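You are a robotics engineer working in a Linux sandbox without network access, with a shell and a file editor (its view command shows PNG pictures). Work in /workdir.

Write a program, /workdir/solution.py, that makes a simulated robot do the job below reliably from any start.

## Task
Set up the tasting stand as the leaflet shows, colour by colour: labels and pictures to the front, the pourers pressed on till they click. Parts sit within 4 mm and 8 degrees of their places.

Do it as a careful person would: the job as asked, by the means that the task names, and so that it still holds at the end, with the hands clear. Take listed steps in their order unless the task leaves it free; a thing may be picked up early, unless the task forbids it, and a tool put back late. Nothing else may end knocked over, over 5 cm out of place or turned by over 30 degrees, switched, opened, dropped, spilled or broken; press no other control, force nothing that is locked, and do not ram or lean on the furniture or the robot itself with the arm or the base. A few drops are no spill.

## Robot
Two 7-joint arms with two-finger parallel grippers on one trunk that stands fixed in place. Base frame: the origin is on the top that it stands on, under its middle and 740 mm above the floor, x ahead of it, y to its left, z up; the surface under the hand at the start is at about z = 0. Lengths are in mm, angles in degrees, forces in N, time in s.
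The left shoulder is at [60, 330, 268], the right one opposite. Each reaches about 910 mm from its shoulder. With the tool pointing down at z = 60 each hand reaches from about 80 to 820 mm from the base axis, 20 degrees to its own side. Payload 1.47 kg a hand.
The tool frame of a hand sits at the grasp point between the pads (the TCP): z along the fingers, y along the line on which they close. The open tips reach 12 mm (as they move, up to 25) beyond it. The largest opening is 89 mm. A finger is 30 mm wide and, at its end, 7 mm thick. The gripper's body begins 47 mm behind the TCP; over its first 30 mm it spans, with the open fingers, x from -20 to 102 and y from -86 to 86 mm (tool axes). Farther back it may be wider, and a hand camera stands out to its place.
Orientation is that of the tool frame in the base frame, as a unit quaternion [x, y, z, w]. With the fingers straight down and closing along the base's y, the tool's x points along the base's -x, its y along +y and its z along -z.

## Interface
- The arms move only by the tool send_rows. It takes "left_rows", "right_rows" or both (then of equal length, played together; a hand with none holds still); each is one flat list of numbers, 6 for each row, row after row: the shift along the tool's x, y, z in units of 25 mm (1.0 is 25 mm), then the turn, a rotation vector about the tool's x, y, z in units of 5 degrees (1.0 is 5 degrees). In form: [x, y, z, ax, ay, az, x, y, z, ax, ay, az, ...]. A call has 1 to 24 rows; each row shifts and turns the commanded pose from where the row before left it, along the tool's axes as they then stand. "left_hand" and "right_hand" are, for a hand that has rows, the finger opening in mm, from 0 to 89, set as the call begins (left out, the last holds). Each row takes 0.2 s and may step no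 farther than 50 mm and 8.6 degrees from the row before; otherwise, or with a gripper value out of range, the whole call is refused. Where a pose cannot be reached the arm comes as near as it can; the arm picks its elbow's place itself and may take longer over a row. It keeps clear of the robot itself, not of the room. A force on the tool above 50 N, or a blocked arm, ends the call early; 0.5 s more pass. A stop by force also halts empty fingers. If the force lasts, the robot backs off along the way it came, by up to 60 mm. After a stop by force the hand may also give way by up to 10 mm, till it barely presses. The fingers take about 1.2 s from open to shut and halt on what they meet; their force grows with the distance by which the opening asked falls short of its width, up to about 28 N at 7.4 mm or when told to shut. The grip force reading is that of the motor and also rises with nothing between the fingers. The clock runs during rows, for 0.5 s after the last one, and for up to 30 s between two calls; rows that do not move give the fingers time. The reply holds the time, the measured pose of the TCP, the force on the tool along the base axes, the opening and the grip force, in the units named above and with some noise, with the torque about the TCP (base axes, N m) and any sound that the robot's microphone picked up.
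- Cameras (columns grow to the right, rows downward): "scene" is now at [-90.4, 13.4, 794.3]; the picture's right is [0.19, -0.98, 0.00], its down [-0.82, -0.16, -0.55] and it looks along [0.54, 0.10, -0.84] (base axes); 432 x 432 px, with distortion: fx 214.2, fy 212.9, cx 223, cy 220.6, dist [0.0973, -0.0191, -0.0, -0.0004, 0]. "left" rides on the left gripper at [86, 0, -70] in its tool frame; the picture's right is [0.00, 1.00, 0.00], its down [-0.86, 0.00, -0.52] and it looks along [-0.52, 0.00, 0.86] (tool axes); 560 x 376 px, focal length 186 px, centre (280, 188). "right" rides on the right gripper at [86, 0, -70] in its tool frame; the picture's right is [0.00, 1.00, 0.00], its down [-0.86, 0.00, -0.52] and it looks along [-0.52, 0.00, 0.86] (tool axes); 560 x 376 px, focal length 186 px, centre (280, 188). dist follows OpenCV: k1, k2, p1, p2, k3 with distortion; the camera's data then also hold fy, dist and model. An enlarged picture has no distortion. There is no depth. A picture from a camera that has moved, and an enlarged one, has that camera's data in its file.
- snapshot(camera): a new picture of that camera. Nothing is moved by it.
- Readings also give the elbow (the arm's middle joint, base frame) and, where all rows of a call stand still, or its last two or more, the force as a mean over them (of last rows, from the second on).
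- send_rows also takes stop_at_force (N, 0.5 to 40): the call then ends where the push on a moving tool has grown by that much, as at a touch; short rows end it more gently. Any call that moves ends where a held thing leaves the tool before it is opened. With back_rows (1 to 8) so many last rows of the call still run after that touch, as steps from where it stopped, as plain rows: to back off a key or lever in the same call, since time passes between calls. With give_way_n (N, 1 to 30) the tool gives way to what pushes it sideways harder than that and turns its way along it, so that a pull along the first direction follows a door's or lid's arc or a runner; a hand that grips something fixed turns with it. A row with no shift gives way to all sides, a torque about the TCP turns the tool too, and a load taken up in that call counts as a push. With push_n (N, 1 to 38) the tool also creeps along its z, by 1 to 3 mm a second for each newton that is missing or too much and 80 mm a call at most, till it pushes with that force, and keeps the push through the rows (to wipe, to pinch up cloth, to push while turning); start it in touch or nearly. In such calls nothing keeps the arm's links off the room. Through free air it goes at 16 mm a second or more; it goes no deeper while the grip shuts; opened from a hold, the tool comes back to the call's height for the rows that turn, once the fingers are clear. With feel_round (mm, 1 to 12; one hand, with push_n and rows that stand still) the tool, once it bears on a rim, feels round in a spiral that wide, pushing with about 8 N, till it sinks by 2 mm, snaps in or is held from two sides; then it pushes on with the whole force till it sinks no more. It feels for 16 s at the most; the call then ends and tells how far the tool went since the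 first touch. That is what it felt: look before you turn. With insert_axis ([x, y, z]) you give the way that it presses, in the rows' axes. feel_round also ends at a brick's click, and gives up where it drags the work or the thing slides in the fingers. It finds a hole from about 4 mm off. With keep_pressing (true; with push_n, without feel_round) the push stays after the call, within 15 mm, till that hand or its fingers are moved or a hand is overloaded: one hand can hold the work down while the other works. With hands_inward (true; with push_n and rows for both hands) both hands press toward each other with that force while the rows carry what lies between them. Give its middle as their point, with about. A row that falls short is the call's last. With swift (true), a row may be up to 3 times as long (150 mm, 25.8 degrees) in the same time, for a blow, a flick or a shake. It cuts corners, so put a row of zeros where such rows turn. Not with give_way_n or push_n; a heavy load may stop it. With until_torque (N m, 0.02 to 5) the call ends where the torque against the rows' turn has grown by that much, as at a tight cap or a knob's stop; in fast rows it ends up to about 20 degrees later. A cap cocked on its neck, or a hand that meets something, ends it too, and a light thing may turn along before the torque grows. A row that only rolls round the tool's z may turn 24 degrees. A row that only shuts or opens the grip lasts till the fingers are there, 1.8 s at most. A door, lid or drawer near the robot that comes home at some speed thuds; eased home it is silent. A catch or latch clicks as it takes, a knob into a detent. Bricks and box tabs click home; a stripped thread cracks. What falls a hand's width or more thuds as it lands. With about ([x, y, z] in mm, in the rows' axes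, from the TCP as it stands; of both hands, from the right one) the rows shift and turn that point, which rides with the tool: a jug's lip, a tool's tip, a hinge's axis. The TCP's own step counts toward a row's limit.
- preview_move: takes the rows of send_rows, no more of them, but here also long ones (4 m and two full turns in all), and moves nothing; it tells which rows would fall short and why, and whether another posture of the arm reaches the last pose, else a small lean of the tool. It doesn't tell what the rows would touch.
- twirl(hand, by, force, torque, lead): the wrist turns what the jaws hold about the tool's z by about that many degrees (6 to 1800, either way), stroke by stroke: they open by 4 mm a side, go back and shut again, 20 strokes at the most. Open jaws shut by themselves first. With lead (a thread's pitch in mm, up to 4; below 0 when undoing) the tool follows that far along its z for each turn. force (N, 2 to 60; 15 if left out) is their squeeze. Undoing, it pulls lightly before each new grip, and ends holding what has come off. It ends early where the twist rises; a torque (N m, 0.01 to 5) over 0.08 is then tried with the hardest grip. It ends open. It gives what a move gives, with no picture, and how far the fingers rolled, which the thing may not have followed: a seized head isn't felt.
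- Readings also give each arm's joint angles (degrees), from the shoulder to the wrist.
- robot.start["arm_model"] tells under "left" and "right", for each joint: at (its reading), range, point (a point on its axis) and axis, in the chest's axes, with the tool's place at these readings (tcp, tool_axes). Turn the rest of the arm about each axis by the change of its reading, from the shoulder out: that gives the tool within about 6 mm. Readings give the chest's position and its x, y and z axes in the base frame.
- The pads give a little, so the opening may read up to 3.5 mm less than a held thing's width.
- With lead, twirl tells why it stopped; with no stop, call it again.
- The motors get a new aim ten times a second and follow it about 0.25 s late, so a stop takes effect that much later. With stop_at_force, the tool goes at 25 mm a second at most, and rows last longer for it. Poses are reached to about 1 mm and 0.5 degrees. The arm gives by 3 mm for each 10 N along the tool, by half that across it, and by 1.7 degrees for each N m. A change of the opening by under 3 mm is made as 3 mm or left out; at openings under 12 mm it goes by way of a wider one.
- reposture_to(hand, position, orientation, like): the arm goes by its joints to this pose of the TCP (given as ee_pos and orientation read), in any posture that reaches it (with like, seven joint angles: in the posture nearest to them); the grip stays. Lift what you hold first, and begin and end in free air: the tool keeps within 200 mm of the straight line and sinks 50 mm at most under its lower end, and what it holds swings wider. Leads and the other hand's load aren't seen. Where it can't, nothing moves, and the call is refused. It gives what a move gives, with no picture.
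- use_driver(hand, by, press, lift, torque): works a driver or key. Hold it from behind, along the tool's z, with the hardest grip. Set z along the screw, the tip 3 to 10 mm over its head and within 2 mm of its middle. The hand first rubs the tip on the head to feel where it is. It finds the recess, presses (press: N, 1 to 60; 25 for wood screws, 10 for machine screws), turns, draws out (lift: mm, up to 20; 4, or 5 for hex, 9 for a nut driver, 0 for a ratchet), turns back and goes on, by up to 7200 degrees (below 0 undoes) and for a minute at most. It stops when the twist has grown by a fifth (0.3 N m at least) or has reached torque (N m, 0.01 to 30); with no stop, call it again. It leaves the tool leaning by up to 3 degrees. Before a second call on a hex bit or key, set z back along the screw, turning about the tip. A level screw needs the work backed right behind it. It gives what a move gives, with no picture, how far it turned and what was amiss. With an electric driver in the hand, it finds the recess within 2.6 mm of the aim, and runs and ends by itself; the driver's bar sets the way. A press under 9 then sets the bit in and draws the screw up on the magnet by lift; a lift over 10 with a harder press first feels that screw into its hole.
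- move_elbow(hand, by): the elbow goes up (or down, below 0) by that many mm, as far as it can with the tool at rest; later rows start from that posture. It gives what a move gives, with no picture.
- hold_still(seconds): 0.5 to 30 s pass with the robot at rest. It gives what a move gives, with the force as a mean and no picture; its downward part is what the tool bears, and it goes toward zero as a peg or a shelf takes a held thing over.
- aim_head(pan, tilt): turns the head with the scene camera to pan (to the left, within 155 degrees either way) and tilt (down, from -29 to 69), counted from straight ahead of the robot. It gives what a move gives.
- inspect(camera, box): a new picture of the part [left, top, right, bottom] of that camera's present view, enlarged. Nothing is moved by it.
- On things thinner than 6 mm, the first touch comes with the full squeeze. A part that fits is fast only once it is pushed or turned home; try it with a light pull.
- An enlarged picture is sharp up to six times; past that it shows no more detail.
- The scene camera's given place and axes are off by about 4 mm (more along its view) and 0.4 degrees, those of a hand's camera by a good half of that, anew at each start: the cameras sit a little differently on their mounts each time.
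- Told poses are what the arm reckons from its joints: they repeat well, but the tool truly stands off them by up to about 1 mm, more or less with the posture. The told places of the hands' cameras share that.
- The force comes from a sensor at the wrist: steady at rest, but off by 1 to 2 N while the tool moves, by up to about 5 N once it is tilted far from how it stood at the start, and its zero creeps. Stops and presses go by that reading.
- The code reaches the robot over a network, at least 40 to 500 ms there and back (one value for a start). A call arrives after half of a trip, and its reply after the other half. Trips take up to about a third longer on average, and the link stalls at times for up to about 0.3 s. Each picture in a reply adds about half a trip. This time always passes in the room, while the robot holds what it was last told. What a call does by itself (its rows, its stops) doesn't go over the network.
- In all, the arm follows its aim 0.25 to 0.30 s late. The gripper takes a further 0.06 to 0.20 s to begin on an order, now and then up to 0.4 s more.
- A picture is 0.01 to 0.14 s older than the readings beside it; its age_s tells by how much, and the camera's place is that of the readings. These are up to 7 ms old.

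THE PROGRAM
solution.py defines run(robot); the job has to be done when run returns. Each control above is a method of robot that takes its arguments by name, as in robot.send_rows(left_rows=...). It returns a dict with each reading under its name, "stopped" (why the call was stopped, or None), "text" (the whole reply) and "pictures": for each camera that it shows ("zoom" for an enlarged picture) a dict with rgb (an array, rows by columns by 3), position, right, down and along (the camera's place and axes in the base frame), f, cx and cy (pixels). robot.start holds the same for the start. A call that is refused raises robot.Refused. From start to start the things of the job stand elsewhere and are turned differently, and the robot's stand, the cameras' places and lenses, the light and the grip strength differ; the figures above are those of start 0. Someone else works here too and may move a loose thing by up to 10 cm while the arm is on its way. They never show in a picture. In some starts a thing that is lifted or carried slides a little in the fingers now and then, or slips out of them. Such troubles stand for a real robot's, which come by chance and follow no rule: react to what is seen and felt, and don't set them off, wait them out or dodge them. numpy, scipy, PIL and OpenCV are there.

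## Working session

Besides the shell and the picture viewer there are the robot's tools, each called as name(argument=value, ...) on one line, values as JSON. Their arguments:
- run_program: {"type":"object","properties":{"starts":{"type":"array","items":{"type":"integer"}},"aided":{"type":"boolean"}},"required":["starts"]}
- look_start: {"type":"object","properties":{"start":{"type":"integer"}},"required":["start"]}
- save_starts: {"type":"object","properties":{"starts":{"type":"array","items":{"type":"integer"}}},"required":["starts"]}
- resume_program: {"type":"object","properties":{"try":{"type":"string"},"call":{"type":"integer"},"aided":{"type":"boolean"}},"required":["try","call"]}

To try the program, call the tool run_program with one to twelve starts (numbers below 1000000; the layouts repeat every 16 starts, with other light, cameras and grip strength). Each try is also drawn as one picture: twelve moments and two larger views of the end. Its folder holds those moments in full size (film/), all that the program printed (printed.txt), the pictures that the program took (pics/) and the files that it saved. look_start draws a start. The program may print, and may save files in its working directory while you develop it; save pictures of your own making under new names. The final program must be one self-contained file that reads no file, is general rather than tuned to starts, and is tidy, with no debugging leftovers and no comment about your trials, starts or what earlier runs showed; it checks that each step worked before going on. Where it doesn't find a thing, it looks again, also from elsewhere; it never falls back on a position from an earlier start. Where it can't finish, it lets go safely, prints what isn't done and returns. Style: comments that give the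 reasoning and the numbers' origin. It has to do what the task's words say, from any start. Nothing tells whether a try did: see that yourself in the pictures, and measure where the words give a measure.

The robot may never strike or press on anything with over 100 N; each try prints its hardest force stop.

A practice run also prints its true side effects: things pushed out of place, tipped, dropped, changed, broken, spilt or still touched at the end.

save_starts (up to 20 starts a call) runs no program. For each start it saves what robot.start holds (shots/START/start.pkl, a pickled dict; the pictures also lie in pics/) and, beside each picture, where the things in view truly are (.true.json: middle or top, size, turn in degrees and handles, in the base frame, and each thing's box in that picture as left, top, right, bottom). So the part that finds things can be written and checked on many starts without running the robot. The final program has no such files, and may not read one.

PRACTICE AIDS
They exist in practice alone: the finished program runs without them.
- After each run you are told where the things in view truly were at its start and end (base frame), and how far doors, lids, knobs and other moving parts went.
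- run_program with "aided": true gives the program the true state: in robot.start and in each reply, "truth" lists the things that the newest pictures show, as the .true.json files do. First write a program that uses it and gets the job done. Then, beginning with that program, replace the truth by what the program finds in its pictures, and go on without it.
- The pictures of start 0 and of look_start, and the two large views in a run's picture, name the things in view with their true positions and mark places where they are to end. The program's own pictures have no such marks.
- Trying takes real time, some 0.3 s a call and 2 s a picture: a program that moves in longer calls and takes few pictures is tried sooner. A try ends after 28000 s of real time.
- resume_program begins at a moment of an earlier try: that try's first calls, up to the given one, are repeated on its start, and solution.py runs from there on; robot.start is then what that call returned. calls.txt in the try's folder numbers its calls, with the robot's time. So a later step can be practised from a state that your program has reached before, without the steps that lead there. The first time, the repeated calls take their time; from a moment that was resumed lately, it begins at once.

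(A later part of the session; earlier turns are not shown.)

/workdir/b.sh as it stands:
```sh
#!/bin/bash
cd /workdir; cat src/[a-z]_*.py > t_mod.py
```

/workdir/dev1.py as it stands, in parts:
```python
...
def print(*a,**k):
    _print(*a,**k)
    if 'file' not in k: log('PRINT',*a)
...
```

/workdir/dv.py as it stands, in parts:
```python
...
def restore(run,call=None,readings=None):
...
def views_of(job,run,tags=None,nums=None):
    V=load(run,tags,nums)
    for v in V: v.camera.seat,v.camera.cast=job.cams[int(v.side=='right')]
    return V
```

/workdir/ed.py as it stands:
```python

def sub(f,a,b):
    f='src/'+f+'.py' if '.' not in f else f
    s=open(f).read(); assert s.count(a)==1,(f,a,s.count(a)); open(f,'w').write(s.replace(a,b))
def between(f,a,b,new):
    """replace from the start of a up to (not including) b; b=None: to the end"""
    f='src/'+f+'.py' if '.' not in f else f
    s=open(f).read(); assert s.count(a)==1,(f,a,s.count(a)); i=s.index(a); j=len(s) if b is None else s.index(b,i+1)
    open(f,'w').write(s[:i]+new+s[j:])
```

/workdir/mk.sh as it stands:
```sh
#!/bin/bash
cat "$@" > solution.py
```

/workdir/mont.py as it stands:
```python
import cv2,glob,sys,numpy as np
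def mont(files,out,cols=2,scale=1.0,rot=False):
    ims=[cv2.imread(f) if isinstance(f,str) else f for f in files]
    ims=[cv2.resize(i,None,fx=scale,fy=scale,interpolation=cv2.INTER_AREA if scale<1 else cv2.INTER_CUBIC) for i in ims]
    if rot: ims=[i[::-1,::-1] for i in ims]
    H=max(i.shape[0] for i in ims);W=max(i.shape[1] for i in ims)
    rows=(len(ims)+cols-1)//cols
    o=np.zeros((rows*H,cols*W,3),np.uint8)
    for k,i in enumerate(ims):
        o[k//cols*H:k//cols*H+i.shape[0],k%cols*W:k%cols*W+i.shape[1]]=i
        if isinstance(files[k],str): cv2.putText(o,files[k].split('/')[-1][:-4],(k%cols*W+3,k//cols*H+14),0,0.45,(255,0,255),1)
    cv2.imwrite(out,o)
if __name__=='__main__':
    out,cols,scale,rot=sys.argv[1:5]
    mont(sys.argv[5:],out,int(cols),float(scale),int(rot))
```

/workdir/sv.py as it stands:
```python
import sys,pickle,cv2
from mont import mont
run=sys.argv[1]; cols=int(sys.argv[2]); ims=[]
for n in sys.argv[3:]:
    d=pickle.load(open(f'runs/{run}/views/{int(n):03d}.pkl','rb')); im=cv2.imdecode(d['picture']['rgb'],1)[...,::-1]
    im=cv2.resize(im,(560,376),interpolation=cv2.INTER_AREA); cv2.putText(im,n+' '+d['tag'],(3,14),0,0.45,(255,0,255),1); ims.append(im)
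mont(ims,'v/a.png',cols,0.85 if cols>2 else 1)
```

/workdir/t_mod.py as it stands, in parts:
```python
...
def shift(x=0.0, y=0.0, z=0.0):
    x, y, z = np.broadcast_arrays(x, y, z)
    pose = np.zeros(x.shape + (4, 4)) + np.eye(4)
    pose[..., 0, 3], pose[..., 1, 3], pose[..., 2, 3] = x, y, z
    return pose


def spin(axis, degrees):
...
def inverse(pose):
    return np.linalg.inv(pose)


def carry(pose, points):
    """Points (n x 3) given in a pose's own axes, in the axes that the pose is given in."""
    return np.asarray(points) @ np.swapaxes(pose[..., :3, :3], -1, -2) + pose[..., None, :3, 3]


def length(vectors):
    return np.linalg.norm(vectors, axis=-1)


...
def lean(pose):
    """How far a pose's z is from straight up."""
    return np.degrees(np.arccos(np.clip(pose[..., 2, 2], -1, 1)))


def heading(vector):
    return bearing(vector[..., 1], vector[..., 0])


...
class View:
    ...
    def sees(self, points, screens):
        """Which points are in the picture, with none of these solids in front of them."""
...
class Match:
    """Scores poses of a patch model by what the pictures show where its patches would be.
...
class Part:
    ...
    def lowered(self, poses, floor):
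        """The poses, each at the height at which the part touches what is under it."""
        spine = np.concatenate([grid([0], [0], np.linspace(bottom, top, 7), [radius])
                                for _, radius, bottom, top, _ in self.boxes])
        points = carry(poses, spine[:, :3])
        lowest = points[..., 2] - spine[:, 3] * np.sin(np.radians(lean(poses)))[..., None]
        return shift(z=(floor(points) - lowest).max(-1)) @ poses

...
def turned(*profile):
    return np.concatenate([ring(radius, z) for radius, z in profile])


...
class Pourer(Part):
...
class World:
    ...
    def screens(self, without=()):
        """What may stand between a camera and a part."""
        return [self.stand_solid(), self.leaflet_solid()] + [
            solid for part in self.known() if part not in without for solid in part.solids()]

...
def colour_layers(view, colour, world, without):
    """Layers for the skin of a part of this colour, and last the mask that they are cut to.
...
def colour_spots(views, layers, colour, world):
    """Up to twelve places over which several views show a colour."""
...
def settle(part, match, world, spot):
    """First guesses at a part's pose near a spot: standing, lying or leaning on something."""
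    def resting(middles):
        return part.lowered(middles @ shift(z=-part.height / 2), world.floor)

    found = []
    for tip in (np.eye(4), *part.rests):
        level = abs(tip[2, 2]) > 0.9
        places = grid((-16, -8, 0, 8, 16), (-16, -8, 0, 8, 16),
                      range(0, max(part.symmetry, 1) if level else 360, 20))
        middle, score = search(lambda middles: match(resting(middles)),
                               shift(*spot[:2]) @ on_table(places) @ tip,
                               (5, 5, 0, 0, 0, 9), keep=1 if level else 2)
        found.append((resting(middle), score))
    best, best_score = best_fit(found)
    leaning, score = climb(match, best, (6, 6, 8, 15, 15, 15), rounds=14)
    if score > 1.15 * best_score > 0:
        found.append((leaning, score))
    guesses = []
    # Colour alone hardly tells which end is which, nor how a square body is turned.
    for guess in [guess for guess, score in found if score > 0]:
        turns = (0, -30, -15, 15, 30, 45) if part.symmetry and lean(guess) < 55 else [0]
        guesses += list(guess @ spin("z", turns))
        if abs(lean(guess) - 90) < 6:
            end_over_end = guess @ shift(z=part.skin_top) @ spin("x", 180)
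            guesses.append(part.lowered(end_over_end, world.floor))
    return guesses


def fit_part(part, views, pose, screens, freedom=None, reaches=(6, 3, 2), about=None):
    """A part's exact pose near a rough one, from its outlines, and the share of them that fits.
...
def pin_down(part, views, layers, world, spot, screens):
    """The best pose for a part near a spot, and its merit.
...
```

View /workdir/v/a.png

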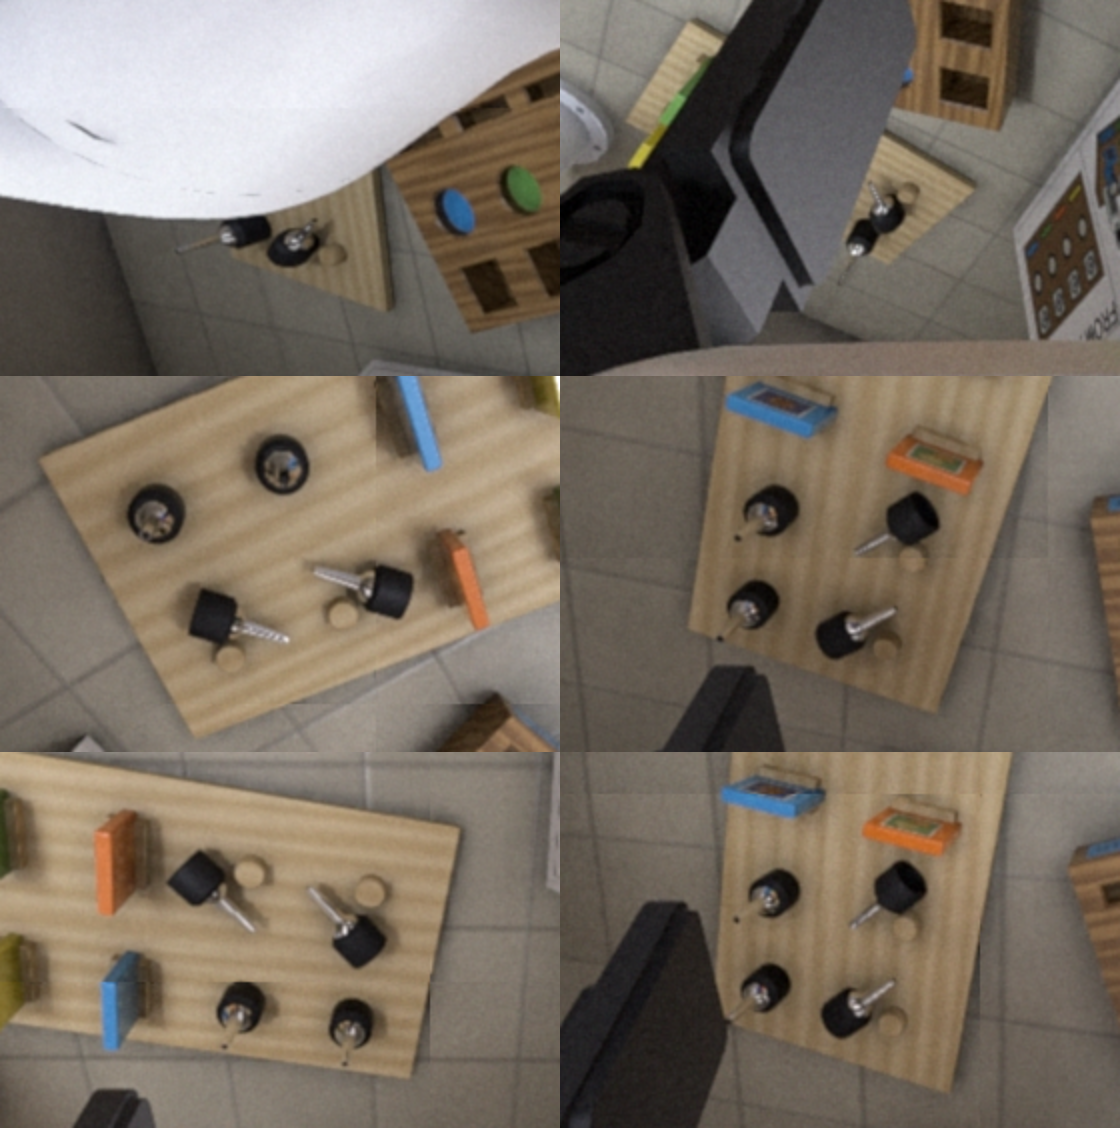

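```bash
cd /workdir && export OMP_NUM_THREADS=1 && cat > /tmp/t2.py <<'EOF'
import sys; sys.path.insert(0,'/workdir')
from dv import *
run='028_start6'
job=restore(run); w=job.world; V=views_of(job,run,['look_over_table'],range(0,20))
for p in w.parts:
    if p.colour=='black': p.pose=None
layers={v:colour_layers(v,'black',w,()) for v in V}
spot=colour_spots(V,layers.values(),'black',w)[0]; screens=w.screens()
near = [view for view in V if view.sees(spot[None] + (0, 0, 20), screens)[0]]
near = sorted(near, key=lambda view: length(view.eye - spot))[:4]
p=Pourer('black'); L=[layers[v] for v in near]
match = Match(p.skin, near, L, loose=True)
for g in settle(p,match,w,spot):
    pose,share=fit_part(p,near,g,screens); print(g[:3,3].round(),round(lean(g)),round(heading(g[:,2])),round(match(g[None])[0]),'->',pose[:3,3].round(),round(lean(pose)),round(heading(pose[:,2])),round(share,2),round(match(pose[None])[0]))
for i in range(6):
    t0=time.process_time()
    pose,m=pin_down(p,near,L,w,spot,screens); print(pose[:3,3].round(),round(lean(pose)),round(heading(pose[:,2])),round(m,2),round(time.process_time()-t0,1))
EOF
python /tmp/t2.py; cat /tmp/bs.out
```

```text
[ 284. -153.    9.] 0 0 1170 -> [ 284. -152.    9.] 0 177 0.68 1073
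[ 274. -149.   23.] 90 -22 2413 -> [ 275. -147.   23.] 86 -27 0.7 2279
[ 294. -157.   23.] 90 158 1988 -> [ 294. -157.   22.] 93 157 0.74 2100
[ 278. -143.   29.] 107 -65 2404 -> [ 277. -142.   28.] 108 -57 0.62 2156
[ 293. -158.   23.] 92 148 0.75 0.3
[ 275. -147.   22.] 86 -31 0.71 0.3
[ 275. -147.   22.] 86 -30 0.71 0.3
[ 275. -147.   22.] 86 -30 0.71 0.3
[ 275. -147.   23.] 87 -32 0.71 0.3
[ 275. -147.   22.] 86 -29 0.72 0.3
028_start5 23 [0.83 0.34 0.69] 0.6 s each
028_start3 21 [0.96 0.3  0.66] 0.6 s each
```

```bash
cd /workdir && export OMP_NUM_THREADS=1 && sleep 60; cat /tmp/bs.out; cat > /tmp/e.py <<'EOF'
import sys; sys.path.insert(0,'/workdir')
from ed import *
sub('e_find','''            end_over_end = guess @ shift(z=part.skin_top) @ spin("x", 180)
            guesses.append(part.lowered(end_over_end, world.floor))
''','''            turns = np.arange(15, 360, 15) if isinstance(part, Pourer) else [180]
            middle = shift(*carry(guess, [(0, 0, part.skin_top / 2)])[0])
            turned_round = middle @ spin("z", turns) @ inverse(middle) @ guess
            guesses += list(part.lowered(turned_round, world.floor))
''')
sub('e_find','''    # Colour alone hardly tells which end is which, nor how a square body is turned.
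''','''    # Colour alone hardly tells how a square body is turned, which end of a lying one is which,
    # or where a pourer's spout points.
''')
EOF
python /tmp/e.py && ./b.sh && python /tmp/t2.py | tail -8
```

```text
028_start5 23 [0.83 0.34 0.69] 0.6 s each
028_start3 21 [0.96 0.3  0.66] 0.6 s each
028_start6 25 [0.86 0.59 0.67] 0.5 s each
   028_start9 20 orange cup err 2.2 0 merit 0.77 prior 1.5 1 tilt 85
   028_start9 25 green bottle err 0.7 6 merit 0.47 prior 0.2 0 tilt 0
   028_start9 61 blue bottle err 2.3 1 merit 0.59 prior 1.8 1 tilt 90
028_start9 22 [0.89 0.54 0.64] 0.7 s each
027_start8 18 [1.06 0.23 0.67] 0.7 s each
   026_start0 30 yellow bottle err 2.0 1 merit 0.62 prior 1.8 1 tilt 90
026_start0 22 [0.94 0.68 0.66] 0.7 s each
[ 276. -147.   23.] 90 -37 2267 -> [ 276. -145.   23.] 87 -43 0.81 2413
[ 278. -143.   29.] 107 -65 2404 -> [ 277. -142.   28.] 108 -57 0.62 2156
[ 276. -145.   23.] 87 -43 0.82 1.3
[ 276. -145.   23.] 87 -43 0.81 1.3
[ 276. -145.   23.] 87 -43 0.82 1.3
[ 276. -145.   23.] 87 -43 0.82 1.4
[ 276. -145.   23.] 87 -43 0.82 1.3
[ 276. -145.   23.] 87 -43 0.82 1.3
```

```bash
cd /workdir && export OMP_NUM_THREADS=1 && ./mk.sh t_mod.py dev0.py dev1.py && (nohup python bv.py 028_start5 028_start3 028_start6 028_start9 027_start10 026_start0 > /tmp/bv.out 2>&1 &)
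```

```text
(no output)
```

run_program(starts=[20,21,26,18], aided=true)

```text
start 20: the program ran to its end; ended at 1060 s after 656 calls; force stops 0; side effects: none; picture: runs/029_start20/film.png
truly, at the start (base frame, mm): tasting stand middle [318.0, 23.0, 19.0], turned -10.0 degrees; yellow sample bottle middle [351.0, 329.0, 72.0], turned -131.0 degrees; yellow liqueur cup middle [443.0, 405.0, 34.0], turned -56.0 degrees; orange sample bottle middle [317.0, 391.0, 72.0], turned 143.0 degrees; orange picture tile middle [316.0, -181.0, 30.0], turned -86.0 degrees; green sample bottle middle [456.0, 195.0, 18.0], turned 107.0 degrees; blue sample bottle middle [589.0, 346.0, 18.0], turned 1.0 degrees; blue liqueur cup middle [236.0, 492.0, 18.0], turned -174.0 degrees; blue picture tile middle [322.0, -271.0, 30.0], turned -86.0 degrees; black pourer middle [436.0, -181.0, 23.0], turned 93.0 degrees; black pourer middle [462.0, -261.0, 36.0], turned -86.0 degrees; black pourer middle [385.0, -176.0, 36.0], turned -86.0 degrees; black pourer middle [392.0, -266.0, 36.0], turned -86.0 degrees; leaflet middle [628.0, 79.0, 133.0], turned -83.0 degrees; pourer board middle [359.0, -223.0, 10.0], turned -86.0 degrees
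truly, at the end (base frame, mm): tasting stand middle [318.0, 23.0, 19.0], turned -10.0 degrees; yellow sample bottle middle [226.0, 95.0, 77.0], turned -9.0 degrees; yellow liqueur cup middle [213.0, 35.0, 55.0], turned 138.0 degrees; yellow picture tile middle [204.0, -22.0, 47.0], turned -11.0 degrees; orange sample bottle middle [294.0, 81.0, 77.0], turned -11.0 degrees; orange liqueur cup middle [283.0, 22.0, 55.0], turned 27.0 degrees; orange picture tile middle [272.0, -34.0, 47.0], turned -10.0 degrees; green sample bottle middle [363.0, 69.0, 77.0], turned -10.0 degrees; green liqueur cup middle [353.0, 11.0, 55.0], turned 90.0 degrees; green picture tile middle [342.0, -48.0, 47.0], turned -10.0 degrees; blue sample bottle middle [430.0, 56.0, 77.0], turned -11.0 degrees; blue liqueur cup middle [422.0, -2.0, 55.0], turned 171.0 degrees; blue picture tile middle [410.0, -60.0, 47.0], turned -11.0 degrees; black pourer middle [430.0, 56.0, 153.0], turned 3.0 degrees; black pourer middle [294.0, 81.0, 153.0], turned -44.0 degrees; black pourer middle [226.0, 95.0, 153.0], turned 7.0 degrees
The tasting stand is set up.

start 21: the program ran to its end; ended at 1300 s after 829 calls; force stops 0; side effects: none; picture: runs/029_start21/film.png
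truly, at the start (base frame, mm): tasting stand middle [315.0, 91.0, 19.0], turned 34.0 degrees; yellow sample bottle middle [637.0, 452.0, 18.0], turned -4.0 degrees; yellow liqueur cup middle [376.0, 359.0, 34.0], turned 52.0 degrees; yellow picture tile middle [214.0, -276.0, 30.0], turned -96.0 degrees; orange sample bottle middle [351.0, 244.0, 46.0], turned 6.0 degrees; orange liqueur cup middle [205.0, 314.0, 18.0], turned 81.0 degrees; orange picture tile middle [292.0, -194.0, 30.0], turned -96.0 degrees; green sample bottle middle [533.0, 368.0, 72.0], turned -170.0 degrees; green liqueur cup middle [367.0, 450.0, 34.0], turned 29.0 degrees; green picture tile middle [223.0, -187.0, 30.0], turned -96.0 degrees; blue sample bottle middle [483.0, 201.0, 18.0], turned 95.0 degrees; blue liqueur cup middle [219.0, 451.0, 18.0], turned -38.0 degrees; blue picture tile middle [283.0, -283.0, 30.0], turned -96.0 degrees; black pourer middle [432.0, -207.0, 36.0], turned -96.0 degrees; black pourer middle [423.0, -297.0, 36.0], turned -96.0 degrees; black pourer middle [349.0, -220.0, 23.0], turned -48.0 degrees
truly, at the end (base frame, mm): tasting stand middle [315.0, 91.0, 19.0], turned 34.0 degrees; yellow sample bottle middle [198.0, 77.0, 77.0], turned 34.0 degrees; yellow liqueur cup middle [232.0, 26.0, 55.0], turned -118.0 degrees; yellow picture tile middle [265.0, -21.0, 47.0], turned 34.0 degrees; orange sample bottle middle [254.0, 115.0, 77.0], turned 35.0 degrees; orange liqueur cup middle [290.0, 67.0, 55.0], turned 9.0 degrees; orange picture tile middle [322.0, 17.0, 47.0], turned 35.0 degrees; green sample bottle middle [315.0, 155.0, 77.0], turned 33.0 degrees; green liqueur cup middle [348.0, 105.0, 55.0], turned -79.0 degrees; green picture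 tile middle [380.0, 58.0, 47.0], turned 34.0 degrees; blue sample bottle middle [371.0, 195.0, 77.0], turned 34.0 degrees; blue liqueur cup middle [405.0, 144.0, 55.0], turned -95.0 degrees; blue picture tile middle [439.0, 98.0, 47.0], turned 34.0 degrees; black pourer middle [198.0, 77.0, 153.0], turned 22.0 degrees; black pourer middle [315.0, 155.0, 153.0], turned -94.0 degrees; black pourer middle [371.0, 195.0, 153.0], turned 89.0 degrees
The tasting stand is set up.

start 26: the program ran to its end; ended at 1891 s after 899 calls; force stops 0; side effects: none; picture: runs/029_start26/film.png
truly, at the start (base frame, mm): tasting stand middle [331.0, -96.0, 19.0], turned -70.0 degrees; yellow sample bottle middle [136.0, 54.0, 72.0], turned -85.0 degrees; yellow picture tile middle [393.0, -469.0, 30.0], turned -55.0 degrees; orange liqueur cup middle [113.0, 118.0, 34.0], turned 164.0 degrees; orange picture tile middle [398.0, -355.0, 30.0], turned -55.0 degrees; green sample bottle middle [242.0, 410.0, 18.0], turned -159.0 degrees; green liqueur cup middle [155.0, 213.0, 34.0], turned -60.0 degrees; green picture tile middle [341.0, -396.0, 30.0], turned -55.0 degrees; blue picture tile middle [450.0, -429.0, 30.0], turned -55.0 degrees; black pourer middle [512.0, -275.0, 36.0], turned -55.0 degrees; black pourer middle [564.0, -348.0, 36.0], turned -55.0 degrees; black pourer middle [452.0, -356.0, 20.0], turned -108.0 degrees; black pourer middle [507.0, -388.0, 36.0], turned -55.0 degrees; leaflet middle [567.0, 20.0, 133.0], turned -58.0 degrees; pourer board middle [457.0, -369.0, 10.0], turned -55.0 degrees
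truly, at the end (base frame, mm): tasting stand middle [331.0, -96.0, 19.0], turned -70.0 degrees; yellow sample bottle middle [346.0, 22.0, 77.0], turned -69.0 degrees; yellow liqueur cup middle [289.0, 0.0, 55.0], turned 102.0 degrees; yellow picture tile middle [235.0, -19.0, 47.0], turned -70.0 degrees; orange sample bottle middle [371.0, -44.0, 77.0], turned -70.0 degrees; orange liqueur cup middle [314.0, -65.0, 55.0], turned 41.0 degrees; orange picture tile middle [260.0, -86.0, 47.0], turned -70.0 degrees; green sample bottle middle [395.0, -110.0, 77.0], turned -70.0 degrees; green liqueur cup middle [338.0, -130.0, 55.0], turned -145.0 degrees; green picture tile middle [283.0, -150.0, 47.0], turned -69.0 degrees; blue sample bottle middle [419.0, -176.0, 77.0], turned -69.0 degrees; blue liqueur cup middle [363.0, -197.0, 55.0], turned -160.0 degrees; blue picture tile middle [308.0, -217.0, 47.0], turned -69.0 degrees; black pourer middle [371.0, -44.0, 153.0], turned -100.0 degrees; black pourer middle [395.0, -110.0, 153.0], turned 39.0 degrees; black pourer middle [549.0, -483.0, 11.0], turned -25.0 degrees
the left arm does not follow its way
Not done: black pourer

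start 18: the program ran to its end; ended at 1346 s after 852 calls; force stops 0; side effects: none; picture: runs/029_start18/film.png
truly, at the start (base frame, mm): tasting stand middle [287.0, -112.0, 19.0], turned -122.0 degrees; yellow sample bottle middle [241.0, 191.0, 72.0], turned -55.0 degrees; yellow liqueur cup middle [183.0, 145.0, 34.0], turned -57.0 degrees; yellow picture tile middle [387.0, -449.0, 30.0], turned -60.0 degrees; orange sample bottle middle [280.0, 334.0, 72.0], turned 54.0 degrees; orange liqueur cup middle [114.0, 129.0, 34.0], turned -15.0 degrees; orange picture tile middle [403.0, -336.0, 30.0], turned -60.0 degrees; green sample bottle middle [352.0, 112.0, 18.0], turned -55.0 degrees; green liqueur cup middle [157.0, 233.0, 34.0], turned 150.0 degrees; green picture tile middle [342.0, -371.0, 30.0], turned -60.0 degrees; blue sample bottle middle [310.0, 213.0, 72.0], turned 44.0 degrees; blue liqueur cup middle [12.0, 235.0, 18.0], turned -136.0 degrees; blue picture tile middle [448.0, -414.0, 30.0], turned -60.0 degrees; black pourer middle [524.0, -266.0, 36.0], turned -60.0 degrees; black pourer middle [569.0, -344.0, 36.0], turned -60.0 degrees; black pourer middle [438.0, -343.0, 20.0], turned -145.0 degrees
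truly, at the end (base frame, mm): tasting stand middle [287.0, -112.0, 19.0], turned -122.0 degrees; yellow sample bottle middle [389.0, -53.0, 77.0], turned -122.0 degrees; yellow liqueur cup middle [339.0, -21.0, 55.0], turned 122.0 degrees; yellow picture tile middle [289.0, 11.0, 47.0], turned -122.0 degrees; orange sample bottle middle [351.0, -110.0, 77.0], turned -123.0 degrees; orange liqueur cup middle [301.0, -79.0, 55.0], turned -137.0 degrees; orange picture tile middle [252.0, -48.0, 47.0], turned -122.0 degrees; green sample bottle middle [314.0, -171.0, 77.0], turned -123.0 degrees; green liqueur cup middle [264.0, -139.0, 55.0], turned -54.0 degrees; green picture tile middle [214.0, -107.0, 47.0], turned -123.0 degrees; blue sample bottle middle [277.0, -230.0, 77.0], turned -123.0 degrees; blue liqueur cup middle [227.0, -198.0, 55.0], turned 69.0 degrees; blue picture tile middle [177.0, -166.0, 47.0], turned -122.0 degrees; black pourer middle [351.0, -110.0, 153.0], turned -155.0 degrees; black pourer middle [389.0, -53.0, 153.0], turned 139.0 degrees; black pourer middle [277.0, -230.0, 153.0], turned 159.0 degrees
no hand can get at the black pourer
The tasting stand is set up.
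```

```bash
cd /workdir && export OMP_NUM_THREADS=1 && cat /tmp/bv.out | cut -c1-260; python ov.py 029_start20 029_start21 029_start26 029_start18 | grep -v REFUSED | cut -c1-200
```

```text
028_start5 cpu 127 wrong [] least true [('pourer', 0.69), ('pourer', 0.69)] best false [('yellow cup', 0.73), ('yellow cup', 0.72), ('yellow bottle', 0.7)]
028_start3 cpu 109 wrong [] least true [('tile', 0.6), ('bottle', 0.7)] best false [('blue cup', 0.69), ('orange tile', 0.67), ('orange tile', 0.67)]
028_start6 cpu 114 wrong ['black pourer'] least true [('bottle', 0.64), ('cup', 0.64)] best false [('black pourer', 0.82), ('orange tile', 0.68), ('blue cup', 0.67)]
     black pourer [ 295. -163.   24.] 87 [0.82 0.82 0.73] old [ 366. -170.   24.] 88 truth [294.0, -163.0, 23.0] 90 [(87, 0.82)]
028_start9 cpu 103 wrong [] least true [('bottle', 0.66), ('bottle', 0.7)] best false [('blue tile', 0.73), ('blue cup', 0.68), ('blue cup', 0.67)]
027_start10 cpu 96 wrong [] least true [('bottle', 0.67), ('pourer', 0.69)] best false [('green tile', 0.66), ('yellow tile', 0.64), ('yellow tile', 0.64)]
026_start0 cpu 103 wrong [] least true [('pourer', 0.69), ('pourer', 0.7)] best false [('yellow bottle', 0.68), ('blue cup', 0.67), ('orange tile', 0.66)]
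## 029_start20
    room [786.8,-509.0,6.0] guess [804.7,-476.8,7.7]
    survey stand 0.81 room [798.5,-502.7,7.5]
    found [0.71,0.68,0.76,0.71,0.79,0.69,0.67,0.65,0.68,0.69,0.86,0.89,0.81,0.8,0.72,0.84]
black pourer call 249 view 65 cpu 154
     held err [ 0.5 -0.2 -3. ] tilt 7/0 yaw 50/-42
     held err [-0.2 -0.5 -2.4] tilt 0/7 yaw 50/-42
    felt
black pourer call 284 view 74 cpu 160
    felt
black pourer call 315 view 83 cpu 164
    felt
black pourer call 367 view 97 cpu 172
     plan left cost 6.9 w 28 open 46 tilt 60 tcp [-17. 0. 27.] goal [ 524. -342. 0.] lean 0
green cup call 489 view 126 cpu 197
     plan left cost 5.9 w 39 open 57 tilt 120 tcp [-15. 0. 20.] goal [472. 488. 18.] lean 85
blue tile call 627 view 168 cpu 215
    PRINT The tasting stand is set up.
  min: -F -27 -24 study 0.52 0.56 hover 0.6 0.62 stand 0.68 0.71 -short -12.3 -9.6 placed 0.62 0.66 inspect 0.56 0.56 neck 0.57 0.58 header 0.063 0.084
## 029_start21
    room [708.3,-530.5,-1.3] guess [699.8,-519.5,-2.5]
    survey stand 0.76 room [710.1,-525.6,-1.4]
    found [0.79,0.71,0.71,0.82,0.85,0.73,0.73,0.69,0.7,0.85,0.74,0.86,0.81,0.8,0.65,0.86]
orange bottle call 139 view 20 cpu 138
blue bottle call 160 view 25 cpu 142
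orange bottle call 183 view 30 cpu 145
     held err [ 0.4 -0.7 -2.2] tilt 3/1 yaw 34/34
yellow bottle call 275 view 57 cpu 157
black pourer call 474 view 100 cpu 180
     plan left cost 6.2 w 28 open 46 tilt 60 tcp [-17. 0. 27.] goal [ 523. -356. 0.] lean 0
    gone [(0.12,'green bottle'),(0.24,'orange bottle'),(0.72,'black pourer')] 3
blue cup call 673 view 141 cpu 205
     plan left cost 6.7 w 39 open 57 tilt 30 tcp [-13. -4. 45.] goal [405. 146. 30.] lean 0
blue tile call 792 view 172 cpu 217
    PRINT The tasting stand is set up.
  min: -F -31 -30 study 0.55 0.57 hover 0.58 0.59 -short -2.0 -1.9 stand 0.74 0.74 placed 0.62 0.62 inspect 0.56 0.56 neck 0.51 0.58 header 0.058 0.084
## 029_start26
    the left arm has no clear way
    the left arm has no clear way
    the left arm has no clear way
    room [946.2,-424.0,30.7] guess [963.4,-408.1,32.3]
    survey stand 0.79 room [956.5,-417.6,30.5]
    found [0.71,0.67,0.78,0.76,0.88,0.73,0.73,0.73,0.85,0.7,0.75,0.71,0.85,0.8,0.79,0.85]
yellow cup call 119 view 20 cpu 143
     plan left cost 6.7 w 39 open 57 tilt 60 tcp [-16. 4. 30.] goal [ 41. -156. 0.] lean 0
yellow bottle call 139 view 25 cpu 146
    155 305.4 w 36.1 24.8 [28,1,12,126,16,62,-128] dq 31 STRAY [ 59. 1. -19. 126. 16. 62. -128.] 
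    157 308.9 w 36.1 25.3 [28,1,12,126,16,62,-128] dq 31 STRAY [ 59. 1. -19. 126. 16. 62. -128.] 
    160 313.4 w 36.1 24.9 [28,1,12,126,16,62,-128] dq 23 STRAY [ 51. 1. -11. 126. 16. 62. -128.] 
    161 315.2 w 36.1 24.6 [28,1,12,126,16,62,-128] dq 31 STRAY [ 59. 1. -19. 126. 16. 62. -128.] 
    PRINT the left arm does not follow its way
green bottle call 258 view 51 cpu 162
black pourer call 345 view 75 cpu 172
    felt
black pourer call 427 view 92 cpu 179
    felt
black pourer call 462 view 101 cpu 184
     held err [1.6 2.6 1.8] tilt 85/89 yaw 62/-30
black pourer call 583 view 131 cpu 199
     studied err [0.1 2.4 1.3] tilt 102/108 yaw -115/-25
black pourer call 603 view 136 cpu 201
     studied err [ 2.2 0.2 -1.4] tilt 102/108 yaw -117/-25
black pourer call 623 view 141 cpu 203
     studied err [-0.2 2.3 1.6] tilt 101/108 yaw -110/-25
blue tile call 870 view 204 cpu 239
    PRINT Not done: black pourer
  min: -F -28 -27 study 0.53 0.55 hover 0.39 0.52 -short -13.1 -12.6 stand 0.65 0.71 placed 0.59 0.67 inspect 0.56 0.58 neck 0.59 0.63 header 0.059 0.082
## 029_start18
    the left arm has no clear way
    the left arm has no clear way
    room [961.9,-390.8,31.8] guess [983.3,-351.0,36.7]
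    survey stand 0.78 room [965.0,-380.3,33.0]
    found [0.71,0.67,0.78,0.74,0.77,0.76,0.75,0.74,0.67,0.65,0.74,0.91,0.86,0.79,0.73,0.83]
yellow bottle call 128 view 20 cpu 130
    130 171.8 w 89.0 0.0 [14,1,41,106,10,74,-40] dq 24 STRAY [-10. 1. 65. 106. 9. 74. -39.] 
    131 173.4 w 89.0 0.0 [14,0,41,101,9,80,-38] dq 45 STRAY [-31. -0. 86. 101. 9. 81. -39.] 
blue bottle call 216 view 34 cpu 140
    felt
     held err [0.7 1.8 2.4] tilt 3/1 yaw -122/-122
green bottle call 247 view 45 cpu 145
     plan left cost 5.6 w 36 open 48 tilt 60 tcp [-25. 0. 79.] goal [ 64. -142. 0.] lean 0
green bottle call 268 view 50 cpu 149
black pourer call 360 view 75 cpu 161
    409 619.6 stopped in row 4 (right hand): the held thing left the tool; the commanded pose is now the measured one
black pourer call 410 view 83 cpu 164
    PRINT no hand can get at the black pourer
black pourer call 453 view 95 cpu 175
     plan right cost 6.6 w 28 open 46 tilt 60 tcp [-17. 0. 27.] goal [ 547. -473. 0.] lean 0
     held err [1.4 2.4 2.1] tilt 4/11 yaw -120/162
blue cup call 583 view 131 cpu 204
    the left arm has no clear way
    599 972.2 w 45.1 0.1 [58,-65,60,99,-24,63,153] dq 35 STRAY [ 41. -87. 47. 100. 11. 61. 130.] 
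    623 1002.2 w 45.1 0.1 [52,-57,51,92,-104,149,158] dq 39 STRAY [ 18. -83. 25. 93. -65. 111. 154.] 
     plan left cost 8.7 w 50 open 68 tilt 90 tcp [-14. 15. 25.] goal [240. 185. 27.] lean 85
blue cup call 718 view 136 cpu 233
     plan left cost 5.2 w 39 open 57 tilt 45 tcp [-9. 0. 47.] goal [ 226. -197. 30.] lean 0
blue tile call 819 view 166 cpu 242
    PRINT The tasting stand is set up.
  min: -F -25 -23 study 0.5 0.55 hover 0.49 0.51 stand 0.75 0.76 -short -3.7 -2.5 placed 0.56 0.58 inspect 0.51 0.55 neck 0.66 0.67 header 0.055 0.085
```

```bash
cd /workdir && grep -nE "=== advance black|  plan|  studied|  held|^short|^study|^hover|^inhand|PRINT" runs/029_start26/log.txt | sed -n '/call 462/,/cup/p' | cut -c1-170 | sed 's/np.float64//g; s/ \+/ /g' | head -80
```

```text
670:=== advance black pourer call 462 view 101 cpu 184
676:study black pourer 0.82 ((0.8209345171975226), (0.8255089307289798))
677: studied err [ 0.8 0. -0.1] tilt 107/108 yaw 158/-108
678: plan right cost 5.0 w 28 open 40 tilt 90 tcp [-19. 0. 18.] goal [ 534. -508. 14.] lean 90
684:hover 0.69 [ 0.1 -0.2 -0.3 -0. -0. -0. ]
697:inhand 0.54 0.62 [-0.1 0.1 0.4 0. 4.1 -0. ]
698: held err [1.6 2.6 1.8] tilt 85/89 yaw 62/-30
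703:short 0.8
707:=== advance black pourer call 483 view 106 cpu 188
712:study black pourer 0.78 ((0.7798763914152224), (0.8166004484397007))
713: studied err [ 0.7 1. -0.3] tilt 108/108 yaw -114/-25
714: plan right cost 1.7 w 28 open 46 tilt 90 tcp [-15. 0. 10.] goal [ 534. -508. 14.] lean 90
720:hover 0.79 [-0. 0.4 0. 0.5 0. 0.2]
733:inhand 0.74 0.79 [ 0.6 0. -0.8 0. 0.7 0. ]
734: held err [1. 1.3 0.4] tilt 90/88 yaw -78/-30
739:short 0.9
743:=== advance black pourer call 503 view 111 cpu 190
748:study black pourer 0.6 ((0.6023460016435496), (0.8113474999432471))
749: studied err [2. 1. 0.8] tilt 104/108 yaw -123/-25
750: plan right cost 1.6 w 28 open 46 tilt 90 tcp [-15. 0. 10.] goal [ 534. -508. 14.] lean 90
756:hover 0.7 [ 0.1 0.4 -0.2 -0.8 -0. -0.2]
769:inhand 0.76 0.77 [ 0.3 0.1 -0.9 0. -1.1 0. ]
770: held err [0.7 1. 0.8] tilt 90/90 yaw -96/-29
775:short 0.4
779:=== advance black pourer call 523 view 116 cpu 192
784:study black pourer 0.57 ((0.5668563919673626), (0.8158047951704296))
785: studied err [1.5 1.4 0.4] tilt 104/108 yaw -118/-25
786: plan right cost 1.6 w 28 open 46 tilt 90 tcp [-15. 0. 10.] goal [ 534. -508. 14.] lean 90
792:hover 0.73 [ 0. 0.6 -0.2 0.7 0. 0.2]
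805:inhand 0.66 0.74 [ 0.3 0.1 -1.1 0. -0.8 0. ]
806: held err [0.5 1.5 1. ] tilt 89/89 yaw 56/-29
811:short 0.8
815:=== advance black pourer call 543 view 121 cpu 194
820:study black pourer 0.64 ((0.6446159310161518), (0.8183446917359677))
821: studied err [1.6 0.4 0.7] tilt 105/108 yaw -120/-25
822: plan right cost 1.6 w 28 open 46 tilt 90 tcp [-15. 0. 10.] goal [ 534. -508. 14.] lean 90
828:hover 0.79 [ 0. 0.4 -0. -0.8 -0. -0.2]
841:inhand 0.4 0.75 [ 0.4 0.1 -1.8 0. 2. 0. ]
842: held err [ 0.7 1.2 -1.7] tilt 92/90 yaw -122/-31
847:short -0.4
851:=== advance black pourer call 563 view 126 cpu 196
856:study black pourer 0.63 ((0.6348053267161631), (0.8137057109789356))
857: studied err [1.3 0.9 0.7] tilt 105/108 yaw -123/-26
858: plan right cost 1.6 w 28 open 46 tilt 90 tcp [-15. 0. 10.] goal [ 534. -508. 14.] lean 90
864:hover 0.77 [-0. 0.4 0.2 -1. 0. -0.3]
877:inhand 0.58 0.7 [ 0. 0.1 -1. 0. -1.1 0. ]
878: held err [ 1.4 1.5 -0.1] tilt 89/90 yaw 60/-29
883:short -0.1
887:=== advance black pourer call 583 view 131 cpu 199
892:study black pourer 0.57 ((0.5742819845533584), (0.8198628759408946))
893: studied err [0.1 2.4 1.3] tilt 102/108 yaw -115/-25
894: plan right cost 1.6 w 28 open 46 tilt 90 tcp [-15. 0. 10.] goal [ 534. -508. 14.] lean 90
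900:hover 0.62 [ 0. 0.7 -0.1 1. 0. 0.2]
913:inhand 0.79 0.84 [ 0.1 -0. 0.1 -0. 0.7 -0. ]
914: held err [0.3 0.9 1.2] tilt 90/92 yaw -46/-30
919:short 0.7
923:=== advance black pourer call 603 view 136 cpu 201
928:study black pourer 0.56 ((0.5617801044472044), (0.8189450829246809))
929: studied err [ 2.2 0.2 -1.4] tilt 102/108 yaw -117/-25
930: plan right cost 1.8 w 28 open 46 tilt 90 tcp [-15. 0. 4.] goal [ 534. -508. 14.] lean 90
936:hover 0.57 [-0.5 2.2 1.5 1.6 0. 0.4]
949:inhand 0.77 0.79 [ 0.1 0. -0. 0. -0.1 0. ]
950: held err [0.7 0.6 0.3] tilt 90/91 yaw -88/-30
955:short 0.3
959:=== advance black pourer call 623 view 141 cpu 203
964:study black pourer 0.53 ((0.529056586160392), (0.8207648061050935))
965: studied err [-0.2 2.3 1.6] tilt 101/108 yaw -110/-25
966: plan right cost 1.6 w 28 open 46 tilt 90 tcp [-15. 0. 10.] goal [ 534. -508. 14.] lean 90
972:hover 0.52 [-0. 0.8 -0. 0.9 0. 0.2]
985:inhand 0.56 0.74 [ 0.3 0. -0.3 0. 3.3 0. ]
986: held err [0.2 0.8 0.2] tilt 93/95 yaw -120/-28
991:short 0.5
995:=== advance black pourer call 643 view 146 cpu 206
1000:study black pourer 0.55 ((0.5496014796939052), (0.8207980507272246))
1001: studied err [ 2. 0.8 -1.2] tilt 102/108 yaw -115/-25
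1002: plan right cost 1.8 w 28 open 46 tilt 90 tcp [-15. 0. 4.] goal [ 534. -508. 14.] lean 90
1008:hover 0.57 [-0.5 2.1 1.5 1.2 0. 0.3]
1021:inhand 0.75 0.76 [ 0.2 0.1 -0.6 0. -0.3 0. ]
1022: held err [0.5 1.6 0.2] tilt 90/91 yaw -155/-29
1027:short 0.4
```

```bash
cd /workdir && export OMP_NUM_THREADS=1 && python sv.py 029_start26 3 101 102 105 106 107 110 111 112 115
```

```text
(no output)
```

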